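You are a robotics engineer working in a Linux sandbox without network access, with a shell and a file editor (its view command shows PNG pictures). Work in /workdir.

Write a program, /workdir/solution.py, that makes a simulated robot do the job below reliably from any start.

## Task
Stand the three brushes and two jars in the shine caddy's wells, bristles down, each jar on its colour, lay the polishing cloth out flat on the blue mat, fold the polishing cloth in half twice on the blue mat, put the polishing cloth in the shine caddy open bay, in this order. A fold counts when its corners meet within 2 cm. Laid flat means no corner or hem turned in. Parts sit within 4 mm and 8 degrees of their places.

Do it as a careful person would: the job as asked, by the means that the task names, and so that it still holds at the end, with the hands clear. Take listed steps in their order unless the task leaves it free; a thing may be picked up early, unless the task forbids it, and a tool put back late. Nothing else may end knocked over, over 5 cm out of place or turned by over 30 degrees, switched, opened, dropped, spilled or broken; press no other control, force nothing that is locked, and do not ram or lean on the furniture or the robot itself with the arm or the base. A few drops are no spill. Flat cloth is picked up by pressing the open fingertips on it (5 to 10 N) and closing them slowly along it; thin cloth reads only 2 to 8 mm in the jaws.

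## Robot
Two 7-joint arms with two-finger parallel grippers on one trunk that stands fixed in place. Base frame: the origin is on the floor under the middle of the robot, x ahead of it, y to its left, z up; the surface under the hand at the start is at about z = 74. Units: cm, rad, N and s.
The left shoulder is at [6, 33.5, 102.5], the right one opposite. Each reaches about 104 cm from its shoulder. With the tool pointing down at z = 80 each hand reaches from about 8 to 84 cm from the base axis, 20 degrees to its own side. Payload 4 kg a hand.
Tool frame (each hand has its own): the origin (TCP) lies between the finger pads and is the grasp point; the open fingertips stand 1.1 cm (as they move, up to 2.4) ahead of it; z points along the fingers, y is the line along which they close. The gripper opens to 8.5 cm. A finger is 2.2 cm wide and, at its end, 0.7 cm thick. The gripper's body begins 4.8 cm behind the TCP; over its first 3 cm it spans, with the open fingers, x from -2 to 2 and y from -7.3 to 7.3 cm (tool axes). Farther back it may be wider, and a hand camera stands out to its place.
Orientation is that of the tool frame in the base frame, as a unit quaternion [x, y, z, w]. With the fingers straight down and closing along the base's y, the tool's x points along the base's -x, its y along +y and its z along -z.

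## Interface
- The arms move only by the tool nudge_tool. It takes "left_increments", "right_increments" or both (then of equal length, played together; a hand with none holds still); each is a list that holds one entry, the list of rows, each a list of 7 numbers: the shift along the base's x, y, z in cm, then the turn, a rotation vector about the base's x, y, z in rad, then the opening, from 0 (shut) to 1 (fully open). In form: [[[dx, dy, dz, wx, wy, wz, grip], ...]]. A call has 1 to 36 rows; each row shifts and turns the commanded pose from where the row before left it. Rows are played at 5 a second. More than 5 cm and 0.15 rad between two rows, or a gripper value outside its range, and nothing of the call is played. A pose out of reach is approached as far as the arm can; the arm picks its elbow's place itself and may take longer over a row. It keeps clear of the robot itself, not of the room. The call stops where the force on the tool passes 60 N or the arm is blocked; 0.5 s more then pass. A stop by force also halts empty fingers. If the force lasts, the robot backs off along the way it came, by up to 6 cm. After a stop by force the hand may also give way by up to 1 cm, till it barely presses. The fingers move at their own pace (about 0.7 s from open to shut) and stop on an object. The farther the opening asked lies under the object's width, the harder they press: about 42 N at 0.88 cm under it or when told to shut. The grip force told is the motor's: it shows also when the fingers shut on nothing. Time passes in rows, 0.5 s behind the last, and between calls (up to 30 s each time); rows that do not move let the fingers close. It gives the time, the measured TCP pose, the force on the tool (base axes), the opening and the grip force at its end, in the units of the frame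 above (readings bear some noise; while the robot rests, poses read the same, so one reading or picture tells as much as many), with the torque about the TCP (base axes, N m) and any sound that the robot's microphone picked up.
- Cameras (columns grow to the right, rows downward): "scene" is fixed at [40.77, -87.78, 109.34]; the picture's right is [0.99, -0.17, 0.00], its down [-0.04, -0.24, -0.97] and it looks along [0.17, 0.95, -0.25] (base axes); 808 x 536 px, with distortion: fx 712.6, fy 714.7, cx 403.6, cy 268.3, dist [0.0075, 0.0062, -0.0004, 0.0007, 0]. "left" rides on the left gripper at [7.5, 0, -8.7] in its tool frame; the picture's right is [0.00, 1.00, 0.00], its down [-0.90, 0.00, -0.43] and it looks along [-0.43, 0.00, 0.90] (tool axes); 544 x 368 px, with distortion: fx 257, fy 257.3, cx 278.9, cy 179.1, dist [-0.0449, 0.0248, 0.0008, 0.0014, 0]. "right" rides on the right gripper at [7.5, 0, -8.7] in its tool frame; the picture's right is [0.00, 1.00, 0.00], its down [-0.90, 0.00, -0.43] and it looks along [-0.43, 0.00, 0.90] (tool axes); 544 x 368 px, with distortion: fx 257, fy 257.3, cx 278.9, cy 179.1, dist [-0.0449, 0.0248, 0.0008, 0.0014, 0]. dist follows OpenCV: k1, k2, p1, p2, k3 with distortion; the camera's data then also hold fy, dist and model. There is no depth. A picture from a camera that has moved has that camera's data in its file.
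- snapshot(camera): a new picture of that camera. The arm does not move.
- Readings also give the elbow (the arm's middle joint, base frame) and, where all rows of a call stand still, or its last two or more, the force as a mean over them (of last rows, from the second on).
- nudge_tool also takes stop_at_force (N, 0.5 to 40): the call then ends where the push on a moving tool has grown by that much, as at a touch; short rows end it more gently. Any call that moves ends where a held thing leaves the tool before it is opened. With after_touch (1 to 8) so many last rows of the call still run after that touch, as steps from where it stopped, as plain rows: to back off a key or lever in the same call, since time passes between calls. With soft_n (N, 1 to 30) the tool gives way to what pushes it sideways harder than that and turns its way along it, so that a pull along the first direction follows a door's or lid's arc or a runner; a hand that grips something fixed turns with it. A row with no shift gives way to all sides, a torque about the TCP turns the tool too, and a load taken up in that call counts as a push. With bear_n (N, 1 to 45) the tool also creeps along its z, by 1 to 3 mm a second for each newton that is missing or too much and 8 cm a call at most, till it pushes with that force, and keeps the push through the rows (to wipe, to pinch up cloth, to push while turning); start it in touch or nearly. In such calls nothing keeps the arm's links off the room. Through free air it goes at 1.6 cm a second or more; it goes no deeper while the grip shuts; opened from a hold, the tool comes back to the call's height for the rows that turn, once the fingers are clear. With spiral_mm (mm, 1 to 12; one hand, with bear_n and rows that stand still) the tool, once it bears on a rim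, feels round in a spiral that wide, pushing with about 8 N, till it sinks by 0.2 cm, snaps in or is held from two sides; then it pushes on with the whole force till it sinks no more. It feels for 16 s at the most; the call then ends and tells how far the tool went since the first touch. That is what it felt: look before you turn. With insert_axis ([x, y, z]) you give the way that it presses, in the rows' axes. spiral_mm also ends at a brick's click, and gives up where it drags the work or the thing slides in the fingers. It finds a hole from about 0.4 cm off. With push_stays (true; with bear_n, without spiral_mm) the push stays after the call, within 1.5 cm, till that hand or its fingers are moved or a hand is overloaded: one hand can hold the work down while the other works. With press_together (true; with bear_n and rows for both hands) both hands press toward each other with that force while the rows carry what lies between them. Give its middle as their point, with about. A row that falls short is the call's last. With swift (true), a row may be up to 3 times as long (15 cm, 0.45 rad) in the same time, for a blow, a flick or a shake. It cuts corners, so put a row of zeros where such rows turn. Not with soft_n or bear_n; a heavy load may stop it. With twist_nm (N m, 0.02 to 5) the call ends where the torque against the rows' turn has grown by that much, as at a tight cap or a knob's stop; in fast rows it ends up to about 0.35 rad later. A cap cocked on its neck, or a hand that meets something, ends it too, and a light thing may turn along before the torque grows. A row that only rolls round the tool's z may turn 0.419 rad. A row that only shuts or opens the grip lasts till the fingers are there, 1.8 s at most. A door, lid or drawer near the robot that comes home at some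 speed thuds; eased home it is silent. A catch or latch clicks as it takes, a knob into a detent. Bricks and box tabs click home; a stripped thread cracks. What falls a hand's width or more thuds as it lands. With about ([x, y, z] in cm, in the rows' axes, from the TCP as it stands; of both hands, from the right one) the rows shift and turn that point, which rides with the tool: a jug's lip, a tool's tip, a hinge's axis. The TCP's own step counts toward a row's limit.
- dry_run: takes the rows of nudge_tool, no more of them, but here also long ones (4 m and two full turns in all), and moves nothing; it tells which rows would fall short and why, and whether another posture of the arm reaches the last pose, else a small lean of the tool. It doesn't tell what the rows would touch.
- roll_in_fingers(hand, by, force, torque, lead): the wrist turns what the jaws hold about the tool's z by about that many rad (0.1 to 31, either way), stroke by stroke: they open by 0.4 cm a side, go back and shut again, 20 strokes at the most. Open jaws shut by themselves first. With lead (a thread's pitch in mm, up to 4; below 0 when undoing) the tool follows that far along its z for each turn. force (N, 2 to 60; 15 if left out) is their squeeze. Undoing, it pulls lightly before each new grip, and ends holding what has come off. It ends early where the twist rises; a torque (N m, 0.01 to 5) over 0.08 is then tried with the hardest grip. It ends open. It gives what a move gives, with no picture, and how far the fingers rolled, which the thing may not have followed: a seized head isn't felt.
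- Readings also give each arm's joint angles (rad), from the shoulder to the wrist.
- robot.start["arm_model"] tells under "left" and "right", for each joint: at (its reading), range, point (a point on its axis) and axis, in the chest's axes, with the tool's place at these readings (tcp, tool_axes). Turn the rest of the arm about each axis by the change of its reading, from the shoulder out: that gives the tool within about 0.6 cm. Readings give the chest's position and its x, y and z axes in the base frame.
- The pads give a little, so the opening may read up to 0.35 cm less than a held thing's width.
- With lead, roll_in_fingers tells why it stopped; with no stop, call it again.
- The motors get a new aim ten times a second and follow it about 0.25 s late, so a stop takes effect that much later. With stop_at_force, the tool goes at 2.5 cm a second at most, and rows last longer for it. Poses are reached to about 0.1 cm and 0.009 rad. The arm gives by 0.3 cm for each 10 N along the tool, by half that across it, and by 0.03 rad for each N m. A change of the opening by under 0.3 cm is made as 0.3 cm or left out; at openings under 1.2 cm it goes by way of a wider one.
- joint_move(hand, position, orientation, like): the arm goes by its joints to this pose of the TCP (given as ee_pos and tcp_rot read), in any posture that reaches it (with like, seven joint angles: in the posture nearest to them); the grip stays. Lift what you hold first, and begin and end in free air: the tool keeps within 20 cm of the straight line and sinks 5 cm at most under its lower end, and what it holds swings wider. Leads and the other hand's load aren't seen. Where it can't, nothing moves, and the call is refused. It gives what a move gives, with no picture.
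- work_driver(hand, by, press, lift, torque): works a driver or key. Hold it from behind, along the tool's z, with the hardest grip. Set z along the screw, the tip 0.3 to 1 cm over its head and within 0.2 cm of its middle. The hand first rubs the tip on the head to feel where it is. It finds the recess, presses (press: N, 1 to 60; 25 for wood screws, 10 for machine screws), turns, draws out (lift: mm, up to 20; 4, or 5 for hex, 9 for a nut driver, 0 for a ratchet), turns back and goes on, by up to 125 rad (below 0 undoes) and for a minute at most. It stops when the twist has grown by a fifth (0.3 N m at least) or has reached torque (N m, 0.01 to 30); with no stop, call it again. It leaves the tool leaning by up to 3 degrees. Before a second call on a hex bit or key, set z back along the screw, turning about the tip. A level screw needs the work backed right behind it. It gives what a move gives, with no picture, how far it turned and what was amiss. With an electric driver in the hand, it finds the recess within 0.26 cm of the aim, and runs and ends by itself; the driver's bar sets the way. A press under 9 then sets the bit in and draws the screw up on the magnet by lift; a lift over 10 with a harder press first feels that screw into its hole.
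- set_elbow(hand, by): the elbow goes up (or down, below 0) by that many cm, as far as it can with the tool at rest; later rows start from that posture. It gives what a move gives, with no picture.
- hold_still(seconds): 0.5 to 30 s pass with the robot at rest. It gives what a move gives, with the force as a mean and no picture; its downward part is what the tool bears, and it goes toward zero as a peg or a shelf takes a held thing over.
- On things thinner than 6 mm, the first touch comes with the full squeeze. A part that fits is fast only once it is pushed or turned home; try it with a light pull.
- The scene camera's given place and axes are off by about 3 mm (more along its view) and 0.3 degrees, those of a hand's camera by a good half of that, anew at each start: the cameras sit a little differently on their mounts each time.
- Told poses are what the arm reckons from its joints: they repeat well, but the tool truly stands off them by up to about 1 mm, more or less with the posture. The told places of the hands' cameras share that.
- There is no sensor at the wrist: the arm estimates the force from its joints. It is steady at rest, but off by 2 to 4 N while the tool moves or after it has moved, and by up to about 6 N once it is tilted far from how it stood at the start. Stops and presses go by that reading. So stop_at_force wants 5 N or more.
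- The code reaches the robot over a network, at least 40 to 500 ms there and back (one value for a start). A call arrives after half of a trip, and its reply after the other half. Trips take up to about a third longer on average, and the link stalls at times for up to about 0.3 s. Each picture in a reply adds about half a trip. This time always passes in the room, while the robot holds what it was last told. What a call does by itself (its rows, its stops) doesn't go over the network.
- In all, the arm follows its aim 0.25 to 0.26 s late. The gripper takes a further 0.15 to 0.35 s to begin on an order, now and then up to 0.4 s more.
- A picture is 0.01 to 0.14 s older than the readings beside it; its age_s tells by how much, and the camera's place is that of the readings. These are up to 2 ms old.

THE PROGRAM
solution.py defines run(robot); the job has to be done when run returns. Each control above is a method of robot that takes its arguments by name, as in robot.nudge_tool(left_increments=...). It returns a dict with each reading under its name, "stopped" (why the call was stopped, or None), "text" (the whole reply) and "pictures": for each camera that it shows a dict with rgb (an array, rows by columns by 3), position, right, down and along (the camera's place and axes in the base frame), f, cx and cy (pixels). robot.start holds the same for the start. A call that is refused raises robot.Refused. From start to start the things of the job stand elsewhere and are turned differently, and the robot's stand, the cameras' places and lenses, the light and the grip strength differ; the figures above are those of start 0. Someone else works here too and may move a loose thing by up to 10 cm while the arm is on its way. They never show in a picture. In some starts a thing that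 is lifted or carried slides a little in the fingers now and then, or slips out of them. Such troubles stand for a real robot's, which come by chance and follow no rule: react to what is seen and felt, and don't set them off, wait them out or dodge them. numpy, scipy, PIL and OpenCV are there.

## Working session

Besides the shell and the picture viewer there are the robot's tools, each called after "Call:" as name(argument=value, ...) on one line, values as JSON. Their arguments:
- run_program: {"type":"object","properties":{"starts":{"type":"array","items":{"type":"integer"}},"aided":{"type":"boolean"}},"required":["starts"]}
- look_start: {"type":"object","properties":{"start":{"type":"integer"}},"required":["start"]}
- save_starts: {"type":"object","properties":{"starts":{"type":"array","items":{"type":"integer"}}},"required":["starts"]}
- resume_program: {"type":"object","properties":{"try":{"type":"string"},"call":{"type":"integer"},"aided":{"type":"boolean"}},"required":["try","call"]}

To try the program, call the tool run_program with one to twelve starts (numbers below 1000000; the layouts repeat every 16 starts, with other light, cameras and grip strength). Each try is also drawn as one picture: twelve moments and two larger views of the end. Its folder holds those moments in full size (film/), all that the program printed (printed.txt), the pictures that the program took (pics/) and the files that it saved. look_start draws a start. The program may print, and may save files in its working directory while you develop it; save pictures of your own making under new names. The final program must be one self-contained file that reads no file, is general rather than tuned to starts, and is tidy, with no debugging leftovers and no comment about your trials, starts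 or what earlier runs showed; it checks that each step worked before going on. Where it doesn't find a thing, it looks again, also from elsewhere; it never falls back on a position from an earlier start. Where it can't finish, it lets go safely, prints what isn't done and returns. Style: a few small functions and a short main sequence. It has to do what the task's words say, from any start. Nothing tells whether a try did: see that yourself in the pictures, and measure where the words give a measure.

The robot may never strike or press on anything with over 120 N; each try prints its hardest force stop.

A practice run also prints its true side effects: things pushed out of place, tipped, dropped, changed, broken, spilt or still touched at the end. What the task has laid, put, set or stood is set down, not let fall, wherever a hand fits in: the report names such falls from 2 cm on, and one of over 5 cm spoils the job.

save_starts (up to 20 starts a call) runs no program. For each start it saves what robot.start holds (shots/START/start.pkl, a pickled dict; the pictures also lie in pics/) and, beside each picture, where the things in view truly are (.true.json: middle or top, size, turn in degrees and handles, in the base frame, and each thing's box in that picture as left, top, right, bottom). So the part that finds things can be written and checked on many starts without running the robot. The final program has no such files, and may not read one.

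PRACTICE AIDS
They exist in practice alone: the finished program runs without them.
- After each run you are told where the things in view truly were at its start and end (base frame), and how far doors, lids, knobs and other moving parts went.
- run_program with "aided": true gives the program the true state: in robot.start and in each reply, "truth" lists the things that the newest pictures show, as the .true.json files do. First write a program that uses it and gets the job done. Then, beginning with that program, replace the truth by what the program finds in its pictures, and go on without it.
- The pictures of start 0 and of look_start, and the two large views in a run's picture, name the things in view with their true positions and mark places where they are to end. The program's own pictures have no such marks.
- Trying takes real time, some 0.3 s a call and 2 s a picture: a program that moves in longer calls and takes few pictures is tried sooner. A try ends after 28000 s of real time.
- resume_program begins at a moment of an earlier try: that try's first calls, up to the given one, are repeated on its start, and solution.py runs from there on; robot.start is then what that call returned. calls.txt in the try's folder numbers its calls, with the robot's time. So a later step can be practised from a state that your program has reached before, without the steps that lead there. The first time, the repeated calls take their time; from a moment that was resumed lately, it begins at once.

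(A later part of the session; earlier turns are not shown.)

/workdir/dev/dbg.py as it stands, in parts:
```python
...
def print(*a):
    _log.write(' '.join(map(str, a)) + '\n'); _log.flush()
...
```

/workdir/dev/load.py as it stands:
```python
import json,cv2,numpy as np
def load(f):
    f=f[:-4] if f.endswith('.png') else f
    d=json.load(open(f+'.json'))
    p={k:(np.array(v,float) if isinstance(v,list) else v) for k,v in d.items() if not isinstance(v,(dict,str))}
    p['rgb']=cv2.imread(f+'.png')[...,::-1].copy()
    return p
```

```bash
cd /workdir && cat src/shapes.py src/parts.py
```

```text
# ---------------------------------------------------------------- finding rigid things by their edges
# A pose is (x, y, z of the foot, yaw). An edge point is (u, v, normal u, normal v, lowest and highest height);
# its normal points to the side where the thing's tint is weaker.

def circle(u, v, radius, low, high, sign=1):
    return [[*([u, v] + radius * heading(a)), *(sign * heading(a)), low, high] for a in range(0, 360, 12)]


def oblong(u, v, long, wide, low, high, sign=1):
    across, along = (np.linspace(0.6 - size / 2, size / 2 - 0.6, 6 + int(1.5 * size)) for size in (wide, long))
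    return ([[u + s * long / 2, v + t, s * sign, 0, low, high] for s in (1, -1) for t in across]
            + [[u + t, v + s * wide / 2, 0, s * sign, low, high] for s in (1, -1) for t in along])


def leaning(profile, tilt):
    """Edges, seen from above, of a round thing given as (height, radius) that leans along u; and its middle's height."""
    heights = np.linspace(profile[0][0], profile[-1][0], 60)
    rings = [[[*(np.interp(h, *np.transpose(profile)) * heading(a)), h - heights.mean()] for a in range(0, 360, 6)] for h in heights]
    points = Rotation.from_euler("y", tilt, degrees=True).apply(np.vstack(rings))
    middle, cells = -points[:, 2].min(), np.round(points[:, :2] / 0.05).astype(np.int32) + 120
    mask = np.zeros((240, 240), np.uint8)
    for ring in cells.reshape(60, -1, 2):
        cv2.fillConvexPoly(mask, ring, 1)
    mask = cv2.morphologyEx(mask, cv2.MORPH_CLOSE, disc(3))
    rim = (cv2.findContours(mask, cv2.RETR_EXTERNAL, cv2.CHAIN_APPROX_NONE)[0][0][:, 0] - 120) * 0.05
    edges = []
    for spot, step in zip(rim[::6], (np.roll(rim, -4, 0) - np.roll(rim, 4, 0))[::6]):
        away = np.linalg.norm(points[:, :2] - spot, axis=1)
        near = points[away < away.min() + 0.04, 2] + middle
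        edges.append([*spot, *unit([-step[1], step[0]]), near.min(), near.max()])
    return edges, middle


def axes_of(pose):
    return np.array([heading(pose[3]), heading(pose[3] + 90)])


def spot_on(pose, u, v):
    return pose[:2] + np.array([u, v]) @ axes_of(pose)


class Shape:
    """The edges of a thing, and the mix of colour channels in which they show."""

    def __init__(self, tint, edges, contrast, cell, yaws=(0,)):
        self.tint, self.edges = np.array(tint, np.float32), np.array(edges)
        self.contrast, self.cell, self.yaws = contrast, cell, yaws

    def shade(self, rgb):
        return np.log(rgb.astype(np.float32) + 12) @ self.tint

    def slopes(self, plan):
        """How the tint falls off across a map, with weak edges damped and strong ones levelled."""
        down, across = np.gradient(-cv2.GaussianBlur(self.shade(plan.rgb), (0, 0), 1.0))
        return np.array([across, down]) / (np.hypot(across, down) + self.contrast / 6)

    def search(self, picture, foot, low, high, count=1):
        """The likeliest poses of the thing, standing on the level foot between the corners low and high."""
        heights = np.round(self.edges[:, 4:].sum(1) / self.cell / 10) * self.cell * 5
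        plans = {height: Plan(picture, foot + height, low, high, self.cell) for height in set(heights)}
        slopes = {height: self.slopes(plan) for height, plan in plans.items()}
        half = int(np.linalg.norm(self.edges[:, :2], axis=1).max() / self.cell) + 1
        scores = []
        for yaw in self.yaws:
            scores.append(0)
            for height, slope in slopes.items():
                edges, axes = self.edges[heights == height], axes_of([0, 0, 0, yaw])
                column, row = np.round(edges[:, :2] @ axes / self.cell).astype(int).T + half
                for layer, weights in zip(slope, (edges[:, 2:4] @ axes).T):
                    kernel = np.zeros((2 * half + 1, 2 * half + 1), np.float32)
                    np.add.at(kernel, (row, column), weights)
                    scores[-1] += cv2.filter2D(layer, -1, kernel, borderType=cv2.BORDER_CONSTANT)
        best, turn, xy = np.max(scores, 0), np.argmax(scores, 0), plans[heights[0]].xy
        poses = []
        for _ in range(count):
            cell = np.unravel_index(np.argmax(best), best.shape)
            poses.append(np.array([*xy[cell], foot, self.yaws[turn[cell]]]))
            best[np.linalg.norm(xy - xy[cell], axis=2) < 2] = -np.inf
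        return poses

    def fit(self, picture, pose, reach=0.5, level=False):
        """The pose that best explains the edges near a guess, and the share of the edge points that agree."""
        pose = np.array(pose, float)
        for span in (reach, 0.6 * reach, 0.2, 0.15, 0.15):
            arm, normal = self.edges[:, :2] @ axes_of(pose), self.edges[:, 2:4] @ axes_of(pose)
            outward = np.sum((pose[:2] + arm - picture["position"][:2]) * normal, axis=1)
            z = pose[2] + np.where(outward < 0, self.edges[:, 4], self.edges[:, 5])
            steps = np.arange(-span - 0.1, span + 0.101, 0.02)
            xy = (pose[:2] + arm)[:, None] + steps[:, None] * normal[:, None]
            shade = cv2.GaussianBlur(self.shade(sample(picture, np.dstack([xy, 0 * xy[..., 0] + z[:, None]]))), (9, 1), 2)
            drop = shade[:, :-10] - shade[:, 10:]
            offset, weight = steps[5 + np.argmax(drop, 1)], np.clip(drop.max(1) / self.contrast, 0, 1)
            rates = np.column_stack([normal, outward / (picture["position"][2] - z) * (not level), np.radians(
                arm[:, 0] * normal[:, 1] - arm[:, 1] * normal[:, 0]) * (len(self.yaws) > 1)])
            change = least_squares(lambda d: np.r_[weight * (rates @ d - offset), 0.1 * d], np.zeros(4),
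                                   loss="cauchy", f_scale=span / 4).x
            pose += change
        return pose, np.mean((weight > 0.5) & (np.abs(rates @ change - offset) < 0.09))

    def find(self, picture, feet, middle, count=1, half=(27, 20)):
        """Fitted poses with their agreement, the best first and no two at one place."""
        low, high = np.subtract(middle[:2], half), np.add(middle[:2], half)
        fits = [self.fit(picture, pose, 3 * self.cell) for foot in feet for pose in self.search(picture, foot, low, high, count)]
        found = []
        for pose, agreement in sorted(fits, key=lambda fit: -fit[1]):
            if all(np.linalg.norm(pose[:2] - other[:2]) > 2.5 for other, _ in found):
                found.append((pose, agreement))
        return found


JAR_WELLS, DAUBER_WELLS, BRUSH_SLOT = [(7.4, 5.6), (14.6, 5.6)], [(14.6, -0.2), (7.4, -0.2)], (11.0, -6.0)
BAY_MIDDLE, BAY_LONG, BAY_WIDE = -6.65, 21.3, 16.8
CADDY_HEIGHT, CADDY_FLOOR = 2.8, 0.8

CADDY = Shape([1, 0, -0.6], oblong(0, 0, 36, 18.2, 2.8, 2.8) + oblong(*BRUSH_SLOT, 10.2, 3.8, 2.8, 2.8, -1)
              + sum((circle(*well, 2.5, 2.8, 2.8, -1) for well in JAR_WELLS), [])
              + sum((circle(*well, 1.6, 2.8, 2.8, -1) for well in DAUBER_WELLS), []), 0.1, 0.3, range(-90, 91, 2))
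JAR = Shape([0, 1, 0], circle(0, 0, 1.93, 4.2, 4.2) + circle(0, 0, 1.68, 4.2, 4.2, -1), 0.08, 0.08)
DAUBER = Shape([0, 1, 0], circle(0, 0, 1.5, 1.5, 2.6) + circle(0, 0, 0.87, 7.0, 7.0), 0.1, 0.1)
BRUSH = Shape([1, -2, 1], oblong(0, 0, 10, 3.6, 2.2, 3.5), 0.15, 0.2, range(-90, 90, 4))


def tipped_shapes(tint, profile, tilts, contrast):
    """(shape, tilt, height of the middle) of a round thing at each of the tilts."""
    outlines = [leaning(profile, tilt) for tilt in tilts]
    return [(Shape(tint, edges, contrast, 0.2, range(-180, 180, 12) if tilt % 180 else (0,)), tilt, middle)
            for tilt, (edges, middle) in zip(tilts, outlines)]


TIPPED_JARS = tipped_shapes([0, 0, -1], [(0, 2.4), (4.2, 2.4)], (40, 90, 180), 0.3)
TIPPED_DAUBERS = tipped_shapes([0, 1, 0], [(1.45, 1.5), (2.7, 1.5), (3.3, 0.75), (6.4, 0.78), (7.1, 0.87), (7.6, 0.7), (7.8, 0.3)],
                               (25, 50, 75, 98), 0.1)


# ---------------------------------------------------------------- standing the parts in the caddy

Part = namedtuple("Part", "name shape tipped height discs radius width grip sure")
JAR_PART = Part("jar", JAR, TIPPED_JARS, 4.2, [0], 2.4, 4.8, 4.6, 0.7)
BRUSH_PART = Part("shine brush", BRUSH, [], 4.0, [-3.4, 0, 3.4], 2.0, 3.6, 4.6, 0.55)
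DAUBER_PART = Part("dauber brush", DAUBER, TIPPED_DAUBERS, 7.8, [0], 1.5, 1.75, 7.2, 0.58)
GRIP_LEAN = 35
HOVER = TABLE + 12.5


def look_down(arms, spot, z, yaw=0, lean=25, gap=OPEN):
    """A picture by the right hand from straight above the spot."""
    turn = aim(yaw, lean)
    arms.move({"right": (at(arms.place["right"], max(arms.place["right"][2], HOVER)),)},
              {"right": (at(spot[:2] - turn.apply(CAMERA)[:2], z), turn, gap)}, rest=1)
    return arms.look("right")


def view_caddy(arms, near=None):
    """The caddy's pose and a picture from above it."""
    for spot in [near] * (near is not None) + list(np.array([(69.0, -22), (66, -36), (66, -6)])):
        picture = look_down(arms, spot, TABLE + 24)
        caddy, agreement = CADDY.find(picture, [TABLE], spot, half=(30, 30))[0]
        if np.linalg.norm(caddy[:2] - spot[:2]) > 4 and agreement > 0.3:
            picture = look_down(arms, caddy, TABLE + 24)
            caddy, agreement = CADDY.fit(picture, caddy, 0.8)
        print("## caddy", caddy, round(agreement, 2))
        if agreement > 0.35:
            return caddy, picture
    raise Failed("the caddy was not found")


def centre_camera(arms, caddy):
    """Corrects the right camera's sideways place so that it sees the jaws on either side of the TCP."""
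    picture, turn = look_down(arms, spot_on(caddy, 16, 0), TABLE + 20, caddy[3], gap=3), arms.turn["right"]
    across, edges = np.arange(0.7, 2.3, 0.01), []
    for side in (1, -1):
        grid = [[x, side * y, tip_ahead(3) - 0.1] for x in np.arange(-0.7, 0.8, 0.1) for y in across]
        shade = np.log(sample(picture, (arms.tcp("right") + turn.apply(grid)).reshape(15, -1, 3))[..., 0] + 12.0).mean(0)
        edges.append(side * across[5 + np.argmax(shade[:-10] - shade[10:])])
    print("## jaws", edges)
    arms.camera_shift["right"] -= np.mean(edges)


def views_around(arms, caddy, picture):
    """The picture in hand, then pictures from other places around the caddy."""
    yield picture
    for shift in ((6, 10), (6, -10), (-12, 8), (-12, -8)):
        yield look_down(arms, caddy[:2] + shift, TABLE + 24)


def redness(picture, spot, z):
    colours = sample(picture, [[at(spot[:2] + 1.3 * heading(a), z) for a in range(0, 360, 10)]])[0] + 4.0
    return np.percentile(colours[:, 0] / colours[:, 2], 70)


def place_of(caddy, well):
    """The pose of a part that stands in the well."""
    return np.array([*spot_on(caddy, *well), caddy[2] + CADDY_FLOOR, caddy[3]])


def apart(pose, others, distance):
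    return all(np.linalg.norm(pose[:2] - other[:2]) > distance for other in others)


def upright_parts(picture, caddy, part, seated):
    """Poses of the parts of one kind that stand upright outside the wells given as seated."""
    found = part.shape.find(picture, caddy[2] + np.array([0.5, CADDY_HEIGHT]), caddy, 4)
    print("##  ", part.name, [(pose.round(1).tolist(), round(agreement, 2)) for pose, agreement in found[:3]])
    return [pose for pose, agreement in found
            if agreement > part.sure and apart(pose, [place_of(caddy, well) for well in seated], 2.0)]


def is_seated(picture, caddy, part, well):
    pose, agreement = part.shape.fit(picture, place_of(caddy, well), 0.3, level=True)
    print("## seated?", part.name, pose - place_of(caddy, well), round(agreement, 2))
    return agreement > 0.75 * part.sure and np.linalg.norm(pose[:2] - spot_on(caddy, *well)) < 0.35


def grip_part(arms, part, place, turn, gap):
    """Comes down on the place with open fingers and shuts them."""
    arms.move({"right": (at(place, max(HOVER, place[2] + 3)), turn, gap)})
    if not arms.move({"right": (place,)}, step=0.6, stop_at_force=6) and arms.tcp("right")[2] > place[2] + 0.8:
        raise Failed(f"the fingers met something on their way to the {part.name}")
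    arms.move({"right": (None, None, 0)}, rest=1)
    print("## width", arms.width("right"))
    if arms.width("right") < part.width - 0.7:
        raise Failed(f"the {part.name} was missed")


def take_part(arms, part, pose, yaw):
    """Looks at an upright part from close by and grips it."""
    gap = part.width + 1.8
    pose, agreement = part.shape.fit(look_down(arms, pose, HOVER, yaw, GRIP_LEAN, gap + 1), pose, 0.8)
    print("## close", pose, round(agreement, 2), true_pose(arms, pose))
    if agreement < 0.7 * part.sure:
        raise Failed(f"the {part.name} has been moved")
    grip_part(arms, part, pose[:3] + part.grip * UP, aim(pose[3] if part is BRUSH_PART else yaw, GRIP_LEAN), gap)


def bring(arms, part, *legs, **options):
    """A move after which the right hand must still hold the part."""
    arms.move(*({"right": leg} for leg in legs), **options)
    if arms.width("right") < 0.3 * part.width or "left the tool" in arms.reading["text"]:
        raise Failed(f"the {part.name} slipped out of the fingers")


def carry_level(part, pose, caddy, well, others):
    """The lowest level for the part's foot at which it clears the caddy and the other parts on its way."""
    corner = spot_on(caddy, 1, well[1])
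    way = np.vstack([np.linspace(pose[:2], corner, 20), np.linspace(corner, spot_on(caddy, *well), 10)])
    way = np.vstack([way + u * heading(caddy[3]) for u in part.discs])
    tops = [place[2] + other.height + 0.8 for other, place in others for u in other.discs
            if np.linalg.norm(way - spot_on(place, u, 0), axis=1).min() < part.radius + other.radius + 0.7]
    return max([caddy[2] + CADDY_HEIGHT + 1.4, pose[2] + 1.5] + tops)


def sight_well(arms, part, caddy, well, z):
    """Holds the part short of its well; the poses of the caddy and of the part as one picture shows them."""
    for _ in range(3):
        bring(arms, part, (at(spot_on(caddy, 1, well[1]), z), aim(caddy[3], GRIP_LEAN)), ease=True, rest=1, step=3)
        picture = arms.look("right")
        seen, agreement = CADDY.fit(picture, caddy, 0.6)
        if agreement > 0.3:
            break
        caddy = CADDY.find(picture, [TABLE], caddy, half=(30, 30))[0][0]
    else:
        raise Failed("the wells are not in sight")
    held, part_seen = np.array([*arms.tcp("right") - part.grip * UP, caddy[3]]), 0
    if part is not DAUBER_PART:
        held, part_seen = part.shape.fit(picture, held, 0.6)
    print("## held", held, round(part_seen, 2), true_pose(arms, held), "caddy", round(agreement, 2), true_pose(arms, seen, 1))
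    return seen, held


def seat_part(arms, part, caddy, well, level):
    """Carries the held part over its well, lines it up by sight and lowers it in; True if it went in."""
    z = level + part.grip
    bring(arms, part, (at(arms.place["right"], z),), ease=True, step=1.5)
    caddy, held = sight_well(arms, part, caddy, well, z)
    goal = place_of(caddy, well)[:3] + arms.place["right"] - held[:3]
    turn = aim(angles(arms.turn["right"])[0] + (caddy[3] - held[3]) * (part is BRUSH_PART), GRIP_LEAN)
    bring(arms, part, (at(goal, z), turn), (goal + 3.2 * UP,), ease=True, step=3)
    bring(arms, part, (goal - 0.5 * UP,), step=0.25, stop_at_force=6)
    print("## lowered", arms.tcp("right") - goal, arms.force("right"))
    if arms.tcp("right")[2] > goal[2] + 1.3:
        bring(arms, part, (), rest=1, bear_n=8, spiral_mm=4, insert_axis=[0, 0, -1])
        print("## spiral", arms.tcp("right") - goal, arms.force("right"))
    return arms.tcp("right")[2] < goal[2] + 1.3


def set_in_bay(arms, part, caddy, others, turn):
    """Lowers the held part on to the freest spot of the bay."""
    def room(spot):
        return min([9] + [np.linalg.norm(spot_on(caddy, *spot) - spot_on(pose, u, 0)) for other, pose in others for u in other.discs])
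    spot = spot_on(caddy, *max([(u, v) for u in (-10.5, -7, -3.5) for v in (0, -3.5, 3.5)], key=room))
    bring(arms, part, (at(arms.place["right"], HOVER + 1),), (at(spot, HOVER + 1), turn), ease=True, step=3)
    bring(arms, part, (at(spot, caddy[2] + CADDY_FLOOR + 0.5),), step=0.4, stop_at_force=5)


def release_part(arms):
    if arms.gap["right"] == 0:
        arms.move({"right": (None, None, min(arms.width("right") + 1.3, OPEN))}, rest=1)
    arms.move({"right": (at(arms.place["right"], max(arms.place["right"][2], HOVER)),)}, step=2)


def find_tipped(picture, caddy, part, middle, half, taken):
    """(agreement, pose, tilt, height of the middle) of what looks most like a part that has tipped over."""
    wells = [place_of(caddy, well) for well in JAR_WELLS]
    return max([(0, None, 0, 0)] + [(agreement, pose, tilt, height) for shape, tilt, height in part.tipped
                for pose, agreement in shape.find(picture, [caddy[2] + CADDY_FLOOR], middle, 4, half)
                if apart(pose, taken, 3) and apart(pose, wells, 1.5)], key=lambda found: found[0])


def stand_up(arms, part, caddy, pose, others):
    """Grips a tipped part across its axis, turns it upright as far as the arm allows and sets it in the bay."""
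    agreement, pose, tilt, height = find_tipped(look_down(arms, pose, HOVER + 3), caddy, part, pose, (9, 9), [p for _, p in others])
    print("## tipped", agreement, pose, tilt, height, truth(arms, part.name))
    if agreement < 0.5:
        raise Failed(f"the {part.name} is not to be made out")
    yaw = wrap(pose[3], 180)
    by = min(tilt, 98) * (1 if abs(wrap(pose[3])) <= 90 or part is JAR_PART and tilt >= 90 else -1)
    lean = np.clip(20 - by / 2, -22, 60)
    place = at(pose, max(pose[2] + height, caddy[2] + CADDY_FLOOR + 2.3))
    if not reaches("right", at(place, HOVER), aim(yaw, lean)):
        lean, by = GRIP_LEAN, 0
    grip_part(arms, part, place, aim(yaw, lean), part.width + 2.2)
    set_in_bay(arms, part, caddy, others, aim(0, lean + by))


def next_step(arms, caddy, picture, jobs, seated):
    """Seats the first part that stands ready, else stands one up that has tipped over."""
    todo = [(part, well) for part, well in jobs if well not in seated]
    for picture in views_around(arms, caddy, picture):
        loose = [(part, pose) for part in {part.name: part for part, _ in todo}.values()
                 for pose in upright_parts(picture, caddy, part, seated)]
        others = loose + [(part, place_of(caddy, well)) for part, well in jobs if well in seated]
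        for part, well in todo:
            poses = [pose for kind, pose in loose if kind is part and (part is not JAR_PART or
                     (redness(picture, pose, pose[2] + part.height) > 1.3) == (well == jobs[-2][1]))]
            if poses:
                pose = min(poses, key=lambda pose: pose[1])
                others = [other for other in others if other[1] is not pose]
                level = max(carry_level(part, pose, caddy, well, others), (caddy[2] + 7) * (len(loose) < len(todo)))
                take_part(arms, part, pose, caddy[3])
                if seat_part(arms, part, caddy, well, level):
                    return seated.append(well)
                return set_in_bay(arms, part, caddy, others, arms.turn["right"])
        for part, _ in todo:
            agreement, pose = find_tipped(picture, caddy, part, caddy, (27, 20), [pose for _, pose in others])[:2]
            if agreement > 0.55:
                return stand_up(arms, part, caddy, pose, others)
    raise Failed(f"the {todo[0][0].name} was not found")


def stand_parts(arms):
    """Stands the brushes and jars in their wells, in an order that leaves room for the fingers."""
    caddy, _ = view_caddy(arms)
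    centre_camera(arms, caddy)
    caddy, picture = view_caddy(arms, caddy)
    black, brown = sorted(JAR_WELLS, key=lambda well: redness(picture, place_of(caddy, well), caddy[2] + CADDY_FLOOR))
    jobs = [(DAUBER_PART, DAUBER_WELLS[0]), (BRUSH_PART, BRUSH_SLOT), (DAUBER_PART, DAUBER_WELLS[1]),
            (JAR_PART, brown), (JAR_PART, black)]
    seated = []
    for _ in range(20):
        try:
            next_step(arms, caddy, picture, jobs, seated)
        except Failed as trouble:
            print("## trouble", trouble)
        release_part(arms)
        if len(seated) == len(jobs):
            picture = look_down(arms, spot_on(caddy, 9, 0), TABLE + 20)
            caddy = CADDY.fit(picture, caddy, 0.6)[0]
            seated = [well for part, well in jobs if is_seated(picture, caddy, part, well)]
            if len(seated) == len(jobs):
                return caddy
        caddy, picture = view_caddy(arms, caddy)
    raise Failed("not all parts stand in their wells")
```

```bash
cd /workdir && sed -n '/laying the cloth out/,$p' dev/cloth_v3.py; grep -n "def " dev/cloth_v3.py
```

```text
# ---------------------------------------------------------------- laying the cloth out

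def take_neatest_corner(arms, mat, cloth, tried):
    for tip in cloth.outline[np.argsort(cloth.flaws(cloth.outline))]:
        hand = "left" if tip[1] > mat.middle[1] - 4 else "right"
        if apart(tip, tried, 4) and pinch_turn(hand, tip, cloth.inward(tip)) is not None:
            print("## neatest", tip, cloth.flaws(tip))
            tried.append(tip)
            reach(arms, {OTHER[hand]: park(OTHER[hand], mat)})
            take_tip(arms, hand, mat, tip, cloth.inward(tip))
            return hand
    raise Failed("the cloth lies out of reach")


def take_diagonal(arms, mat, holder):
    """From one tip in a hand to two opposite corners, one in each hand; the span between them."""
    for _ in range(4):
        way, taker = trail(arms, holder, mat), OTHER[holder]
        yaw = -45 * SIDE[taker]
        reach(arms, {taker: (mat.above(-7, 0, 24) - at(8 * heading(yaw), 0), aim(yaw, 28), OPEN)})
        cloth = Cloth(arms.look(taker), mat)
        tip = cloth.tip_along(-way)
        length = np.linalg.norm(fingertips(arms, holder) - at(tip, MAT))
        mark(arms, f"trailed {length:.1f} flaws {cloth.flaws(tip):.2f}")
        if length < 20:
            raise Failed("the cloth hangs doubled")
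        take_tip(arms, taker, mat, tip, cloth.inward(tip))
        span = stretch(arms, mat.above(2, 0, 25), min(length, 33), 43)
        mark(arms, f"diagonal {span:.1f}")
        if span > 35.5:
            return span
        arms.move({holder: (None, None, 4.0)}, rest=1)
        holder = taker
    raise Failed("the cloth does not open")


def take_short_edge(arms, mat, span):
    """From the diagonal to the two corners of a short edge, one in each hand."""
    reach(arms, abreast(mat.above(15, 0, 22), span - 2, 42), ease=True, rest=2)
    reach(arms, abreast(mat.above(11, 0, 17), span - 2, 42), abreast(mat.above(-3, 0, 7), span - 3, 42),
          abreast(mat.above(-13, 0, 3), min(span - 3, 33), 45), step=2)
    mark(arms, "laid diagonal")
    tip = max((Cloth(arms.look(hand), mat).tip_along(FAR) for hand in HANDS), key=lambda tip: tip[0])
    free = "right" if tip[1] > mat.middle[1] else "left"
    let_go(arms, [free])
    cloth = Cloth(survey(arms, free, mat.middle + [0, 3 * SIDE[free]], 26), mat)
    tip = cloth.tip_along(FAR, tip)
    take_tip(arms, free, mat, tip, cloth.inward(tip))
    mark(arms, "took side")


def lay_away(arms, mat):
    """Lets the cloth hang from the edge held and draws it out over the mat, away from the robot."""
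    span = stretch(arms, mat.above(-6, 0, 36), 18, 33) - 0.8
    mark(arms, f"edge {span:.1f}")
    reach(arms, abreast(mat.above(-19, 0, 35), span, 20), ease=True, rest=4)
    reach(arms, abreast(mat.above(-19, 0, 31.5), span, 20), abreast(mat.above(-15, 0, 30), span, 20),
          abreast(mat.above(-2, 0, 18), span, 35, 15), abreast(mat.above(11, 0, 5.5), span, 35, 0),
          abreast(mat.above(15.5, 0, 1.8), span, 38, 0), step=1.5)
    mark(arms, "laid away")
    let_go(arms, HANDS)


def lay_near_end(arms, mat, cloth):
    """Lifts the cloth by its two near corners and lays it out towards the robot."""
    reach(arms, {"left": park("left", mat)})
    for hand in HANDS:
        take_tip(arms, hand, mat, cloth.corner(-1, SIDE[hand]), -unit([-1, SIDE[hand]]), aim(-40 * SIDE[hand], 45))
    span = held_span(arms)
    mark(arms, f"took near {span:.1f}")
    reach(arms, abreast(mat.above(0, 0, 25), span, 25, 40), abreast(mat.above(8, 0, 37), span, 35, 40), step=3)
    if not 21.5 < span < 24:
        reach(arms, abreast(mat.above(8, 0, 37), 33, 35, 40), step=0.4, stop_at_force=5)
        span = held_span(arms) - 0.8
        mark(arms, f"stretched {span:.1f}")
    reach(arms, abreast(mat.above(19, 0, 35), span, 52, 30), ease=True, rest=4, step=2)
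    reach(arms, abreast(mat.above(19, 0, 32.5), span, 50, 30), abreast(mat.above(15.5, 0, 30.5), span, 46, 30),
          abreast(mat.above(2, 0, 17.2), span, 30, 40), abreast(mat.above(-12, 0, 3.5), span, 45, 40),
          abreast(mat.above(-15.6, 0, 1.2), span, 45, 40), step=1.5)
    mark(arms, "laid near")
    let_go(arms, HANDS, 5)


def lies_flat(cloth):
    box = cv2.minAreaRect(cloth.outline.astype(np.float32))
    short, long = sorted(box[1])
    missing = [np.linalg.norm(cloth.outline - corner, axis=1).min() for corner in cv2.boxPoints(box)]
    print("## flat?", np.round(box[0], 1), round(short, 1), round(long, 1), round(box[2]), np.round(missing, 1), round(area(cloth.outline)))
    return (long > CLOTH_LONG - 1.2 and short > CLOTH_SHORT - 1.2 and max(missing) < 1.5
            and area(cloth.outline) > 0.93 * CLOTH_LONG * CLOTH_SHORT)


def spread(arms, mat):
    """Opens the cloth and lays it flat with its long sides pointing away from the robot."""
    tried, relaid = [], 0
    for _ in range(6):
        try:
            cloth = look_at_cloth(arms, mat)
            mark(arms, "look")
            if lies_flat(cloth):
                return cloth
            near = [cloth.corner(-1, side) for side in (1, -1)]
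            print("## near flaws", cloth.flaws(np.array(near)), np.linalg.norm(near[0] - near[1]))
            if area(cloth.outline) > 0.55 * CLOTH_LONG * CLOTH_SHORT and relaid < 3:
                relaid += 1
                lay_near_end(arms, mat, cloth)
            else:
                relaid = 0
                take_short_edge(arms, mat, take_diagonal(arms, mat, take_neatest_corner(arms, mat, cloth, tried)))
                lay_away(arms, mat)
        except Failed as trouble:
            print("## trouble", trouble)
            set_down(arms, mat)
    raise Failed("the cloth could not be laid flat")
13:    def __init__(self, middle, left):
16:    def above(self, ahead, aside, height):
23:    def __init__(self, picture, mat, z=MAT + 0.15):
31:    def around(self, tips, radius):
35:    def inward(self, tip):
38:    def tip_along(self, way, near=None):
45:    def flaws(self, tips):
53:    def corner(self, ahead, aside):
57:def park(hand, mat):
62:def survey(arms, hand, spot, height=36):
69:def find_mat(arms):
82:def look_at_cloth(arms, mat):
89:def reach(arms, *legs, **options):
99:def holds_cloth(arms, hand):
103:def fingertips(arms, hand):
107:def tips_at(point, turn):
112:def tcp_over(spot, turn, gap):
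120:def touch(arms, hand, spot, turn, gap, height=1.2):
128:def pinch(arms, hand, spot, turn, gap=3.2, press=0.2, height=1.2):
138:def let_go(arms, hands, gap=4.5):
145:def pinch_turn(hand, spot, inward, slack=30):
156:def take_tip(arms, hand, mat, tip, inward, turn=None):
172:def abreast(centre, span, lean, yaw=25):
177:def held_span(arms):
181:def stretch(arms, centre, slack_span, full_span):
188:def trail(arms, hand, mat):
197:def set_down(arms, mat):
212:def take_neatest_corner(arms, mat, cloth, tried):
224:def take_diagonal(arms, mat, holder):
246:def take_short_edge(arms, mat, span):
261:def lay_away(arms, mat):
273:def lay_near_end(arms, mat, cloth):
293:def lies_flat(cloth):
302:def spread(arms, mat):
```

```bash
cd /workdir && sed -n '40,56p;145,210p' dev/cloth_v3.py; cat sl.sh; cat dev/lk.py; cat dev/sel.py; cat shots/0/pics/*scene*.true.json 2>/dev/null | python3 -c "
import json,sys
d=json.load(sys.stdin)
for t in (d if isinstance(d,list) else d.get('things',d)):
    if 'cloth' in t['name']: print(t)
"
```

```text
        part = self.outline if near is None else self.rims[np.linalg.norm(self.rims - near, axis=1) < 4]
        if not len(part):
            raise Failed("the cloth's corner is not where it was")
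        return part[np.argmax(part @ way)]

    def flaws(self, tips):
        """How unlike a lone, square corner the cloth looks at these tips; about 0.3 for a true one."""
        shade = np.log(cv2.GaussianBlur(self.plan.rgb[..., 1].astype(np.float32) + 10, (0, 0), 1.3))
        lines = np.hypot(*np.gradient(shade, self.plan.cell)) * cv2.erode(self.mask.astype(np.uint8), disc(4))
        lines = cv2.dilate(cv2.blur(lines, (4, 4)), disc(35))
        shape = sum(np.abs(self.around(tips, radius).mean(-1) - 0.26) for radius in (1.5, 3.0, 4.5))
        return 3 * shape + self.plan.lookup(lines, tips)

    def corner(self, ahead, aside):
        return self.tip_along(np.array([ahead, aside], float))


def pinch_turn(hand, spot, inward, slack=30):
    """A turn of the tool that reaches the spot and closes across the inward direction, or None."""
    options = []
    for off in range(-slack, slack + 1, 5):
        for yaw in wrap(bearing(inward) + off + np.array([0, 180])):
            lean = least_lean(hand, [at(spot, MAT + 11)], yaw, 15)
            if lean is not None and -100 < SIDE[hand] * yaw < 60:
                options.append((lean + 0.7 * abs(off) + 0.1 * abs(yaw + 20 * SIDE[hand]), yaw, lean))
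    return aim(*min(options)[1:]) if options else None


def take_tip(arms, hand, mat, tip, inward, turn=None):
    """Looks at the tip from close by, then pinches it."""
    turn = pinch_turn(hand, tip, inward) if turn is None else turn
    if turn is None:
        raise Failed("the cloth lies out of reach")
    arms.raise_elbows([hand])
    for inset, gap in ((1.3, 3.2), (1.7, 3.6), (2.2, 4.2)):
        reach(arms, {hand: (None, None, gap)}, {hand: (tcp_over(tip + inset * inward, turn, gap) + 3 * UP - 7 * turn.apply(UP), turn)})
        cloth = Cloth(arms.look(hand), mat)
        tip = cloth.tip_along(-inward, tip)
        print("   tip", tip.round(1), inward.round(2), cloth.inward(tip), angles(turn).round())
        if pinch(arms, hand, tip + inset * unit(2 * inward + cloth.inward(tip)), turn, gap, 0.1, 3.5):
            return
    raise Failed("the cloth could not be pinched")


def abreast(centre, span, lean, yaw=25):
    """Both hands side by side, their fingertips this far apart around the centre."""
    return {hand: tips_at(centre + [0, SIDE[hand] * span / 2, 0], aim(-yaw * SIDE[hand], lean)) for hand in HANDS}


def held_span(arms):
    return np.linalg.norm(fingertips(arms, "left") - fingertips(arms, "right"))


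def stretch(arms, centre, slack_span, full_span):
    """Brings both hands side by side and draws them apart until the cloth is taut; the span reached."""
    reach(arms, abreast(centre, slack_span, 40), ease=True)
    reach(arms, abreast(centre, full_span, 40), step=0.4, stop_at_force=5)
    return held_span(arms)


def trail(arms, hand, mat):
    """Lets the cloth hang from one hand and draws it over the mat, so that its lowest corner trails."""
    side = SIDE[hand]
    reach(arms, {hand: (at(arms.place[hand], max(arms.place[hand][2], MAT + 17)),), OTHER[hand]: park(OTHER[hand], mat)})
    reach(arms, {hand: (mat.above(-13, -8 * side, 45), aim(-45 * side, 45))}, ease=True, rest=4)
    reach(arms, {hand: (mat.above(-8, -5 * side, 38),)}, {hand: (mat.above(16, 9 * side, 16), aim(-40 * side, 42))}, step=2)
    return unit([29, 17 * side])


def set_down(arms, mat):
    """Lays whatever the hands still hold on the mat and opens them."""
    holders = [hand for hand in HANDS if holds_cloth(arms, hand)][:1]
    others = [hand for hand in HANDS if hand not in holders]
    arms.move({hand: (None, None, 4.5) for hand in others}, rest=1)
    arms.move({hand: (at(arms.place[hand][:2] + [-3, 6 * SIDE[hand]], max(arms.place[hand][2], MAT + 20)),) for hand in others})
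    for hand in holders:
        arms.move({hand: (mat.above(-10, 0, 40), aim(-30 * SIDE[hand], 40))}, {hand: (mat.above(10, 0, 15),)}, {hand: (mat.above(10, 0, 4),)}, step=2)
        arms.move({hand: (None, None, 4.5)}, rest=1)
        arms.move({hand: (mat.above(0, 0, 20),)})
    arms.raise_elbows()


# ---------------------------------------------------------------- laying the cloth out
#!/bin/bash
# short log of a batch
for r in /workdir/runs/$1*; do echo "== $(basename $r) $(grep -o 't=[0-9./]*' $r/log.txt | tail -1)"; grep -e '^##' -e '!!' $r/log.txt | grep -v "as far as the arm can: row 1'" | grep -E -- "${2:-.}" | sed -E "s/\[\[.*\]\]//; s/top [0-9.]+ //; s/^## //; s/edges.*//; s/\{\}//; s/'//g; s/ +/ /g; s/, approached as far as the arm can: row [0-9]+ \(row [0-9]+//; s/(!!.{60}).*/\1/; s/: \(/:/g; s/\)//g; s/open /o/; s/False //" | uniq | tr '\n' ';' | cut -c1-${3:-900}; echo; done
exec(open('/workdir/dev/data.py').read())
exec(''.join(open('src/'+n+'.py').read() for n in 'motion vision shapes parts cloth'.split()))
cols=int(sys.argv[2]) if len(sys.argv)>2 else 6; S=int(sys.argv[3]) if len(sys.argv)>3 else 240; skip=int(sys.argv[4]) if len(sys.argv)>4 else 0
ims=[];names=[]
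for R in sorted(glob.glob('runs/'+sys.argv[1]+'*')):
    steps=[l.split()[2] for l in open(R+'/log.txt') if l.startswith('## STEP')]+['']*9
    L=list(zip(looks(R[5:]) if R[-1]!='1' else [x for x in looks(R[5:]) if x[0].split()[0].endswith('s'+R.split('start')[-1])],steps))[skip:skip+cols]
    for (n,p,c,o,mat),st in L:
        ims.append(plan_view(Cloth(p,Mat(*mat)),c,S)); names.append(n[3:]+f' {o} {st}')
    while len(ims)%cols: ims.append(np.zeros((S,S,3),np.uint8)); names.append('')
mont(ims,cols,'v/a.png',1.0,names)
"""python3 dev/sel.py run 'regex of marks' [cols] : montage of the pictures taken at the matching marks (scene) or just before (hand)."""
import sys,glob,os,re,cv2,numpy as np
sys.path[:0]=['.','dev']
exec(open('src/motion.py').read()+open('src/vision.py').read())
from load import *; from mont import *
ims=[];names=[]
cols=int(sys.argv[3]) if len(sys.argv)>3 else 5
per=int(sys.argv[4]) if len(sys.argv)>4 else cols
S=int(sys.argv[5]) if len(sys.argv)>5 else 280
for R in sorted(glob.glob('runs/'+sys.argv[1]+'*')):
    snaps=[];n0=len(ims)
    files=sorted([x for x in glob.glob(R+'/pics/*.png') if '000_' not in x],key=lambda x:int(os.path.basename(x).split('_')[0]))
    for l in open(R+'/log.txt'):
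        m=re.match(r'\[(\d+)\] snap (\w+)',l)
        if m: snaps.append(m.group(2))
        if l.startswith('##') and re.search(sys.argv[2],l) and len(ims)-n0<per:
            k=len(snaps)-1
            if re.search('look|trailed|hand',l):
                while snaps[k]=='scene': k-=1
            f=files[k+len(files)-sum(1 for x in open(R+'/log.txt') if '] snap ' in x)]
            p=load(f); m=green(p['rgb']).astype(np.uint8); m=cv2.morphologyEx(m,cv2.MORPH_OPEN,np.ones((5,5),np.uint8))
            n,lab,st,c=cv2.connectedComponentsWithStats(m)
            if n<2: continue
            x,y,w,h,_=st[1+np.argmax(st[1:,4])]; s=int(max(w,h)*1.15)+20
            ims.append(cv2.resize(cv2.getRectSubPix(p['rgb'],(s,s),(x+w/2,y+h/2))[...,::-1],(S,S),interpolation=cv2.INTER_CUBIC))
            names.append('s'+R.split('start')[-1]+' '+os.path.basename(f)[:3]+' '+l[3:].split('{')[0][:14])
    while (len(ims)-n0)%cols: ims.append(np.zeros((S,S,3),np.uint8)); names.append('')
mont(ims,cols,'v/a.png',1.0,names)
{'name': 'polishing cloth', 'centre': [77.4, 1.1, 76.0], 'corners': [[68.4, -2.6, 74.2], [86.9, -5.3, 74.9], [86.4, 10.6, 74.4], [69.3, 7.5, 74.2]], 'top_z': 80.0, 'own_corners': [[69.3, 7.5, 74.2], [68.4, -2.6, 74.2], [84.4, -0.2, 74.3], [81.9, 13.2, 74.5]], 'lies_open': 0.34, 'box': [485, 299, 642, 357]}
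```

```bash
cd /workdir && ls runs | tail -70 | tr '\n' ' '; ./sl.sh 046 'trailed|diagonal|edge|look|STEP|trouble' 230 | head -90
```

```text
029_start4 030_start4 031_start0 031_start1 031_start15 031_start3 031_start4 031_start5 031_start6 031_start9 032_start9 033_start0 033_start1 033_start10 033_start2 033_start3 033_start5 033_start7 033_start8 034_start1 034_start9 035_start11 035_start12 035_start13 035_start4 036_start4 037_start4 038_start4 039_start4 040_start4 041_start4 042_start4 043_start4 044_start4 045_start4 046_start0 046_start2 046_start3 046_start5 046_start6 046_start9 047_start0 047_start2 047_start3 047_start5 047_start7 047_start9 048_start0 048_start2 048_start3 048_start5 048_start6 048_start8 048_start9 049_start8 050_start5 051_start8 052_start5 053_start8 054_start0 054_start11 054_start2 054_start3 054_start4 054_start5 054_start6 054_start7 054_start8 054_start9 055_start8 == 046_start0 t=502.8/1227
look o0.34 ;trailed 31.1 flaws 0.87 {l:3, 2.0} o0.28 ;diagonal 39.5 {l:3, 2.0, r:1, 2.1} o0.15 ;laid diagonal {l:3, 2.1, r:1, 1.6} o0.47 ;took side {l:2, 0.4, r:1, 1.6} o0.46 ;edge 18.9 {l:2, 0.4, r:1, 2.1} o0.12 ;laid away {l:2, 

== 046_start2 t=628.4/1607
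look o0.26 ;trailed 28.4 flaws 0.81 {r:2, 5.8} o0.22 ;diagonal 34.2 {l:0, 1.3, r:2, 5.9} o0.13 ;trailed 36.7 flaws 1.05 {l:0, 1.2} o0.32 ;diagonal 39.8 {l:0, 1.5, r:2, 1.1} o0.12 ;laid diagonal {l:0, 1.3, r:2, 1.1} o0.47 ;took sid

== 046_start3 t=689.1/1874
look o0.27 ;trailed 32.1 flaws 0.20 {r:2, 6.1} o0.36 ;diagonal 35.5 {l:0, 1.3, r:2, 6.5} o0.15 ;laid diagonal {l:0, 1.2, r:2, 5.4} o0.48 ;took side {l:1, 1.1, r:2, 5.6} o0.5 ;edge 21.9 {l:1, 1.2, r:2, 6.5} o0.13 ;laid away {l:1, 1

== 046_start5 t=598.5/1515
look o0.27 ;trailed 24.6 flaws 1.09 {l:0, 2.0} o0.23 ;diagonal 28.9 {l:0, 2.0, r:1, 3.1} o0.09 ;trailed 31.7 flaws 1.01 {r:1, 2.9} o0.29 ;diagonal 36.5 {l:3, 3.9, r:1, 2.9} o0.22 ;laid diagonal {l:3, 3.8, r:1, 3.0} o0.49 ;took sid

== 046_start6 t=238.8/541
look o0.26 ;trailed 28.4 flaws 0.18 {r:2, 5.4} o0.29 ;diagonal 33.8 {l:0, 2.2, r:2, 5.8} o0.11 ;trailed 34.9 flaws 0.42 {l:0, 2.1} o0.3 ;diagonal 40.3 {l:0, 2.0, r:2, 1.5} o0.12 ;laid diagonal {l:0, 2.1, r:2, 1.5} o0.5 ;took side 

== 046_start9 t=600.9/1609
look o0.28 ;trailed 25.1 flaws 0.20 {l:0, 2.0} o0.26 ;diagonal 38.9 {l:0, 2.1, r:2, 1.9} o0.16 ;laid diagonal {l:0, 2.0, r:2, 1.7} o0.44 ;took side {l:0, 2.0, r:3, 0.7} o0.42 ;edge 17.2 {l:0, 2.1, r:3, 0.6} o0.09 ;laid away {l:0, 
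```

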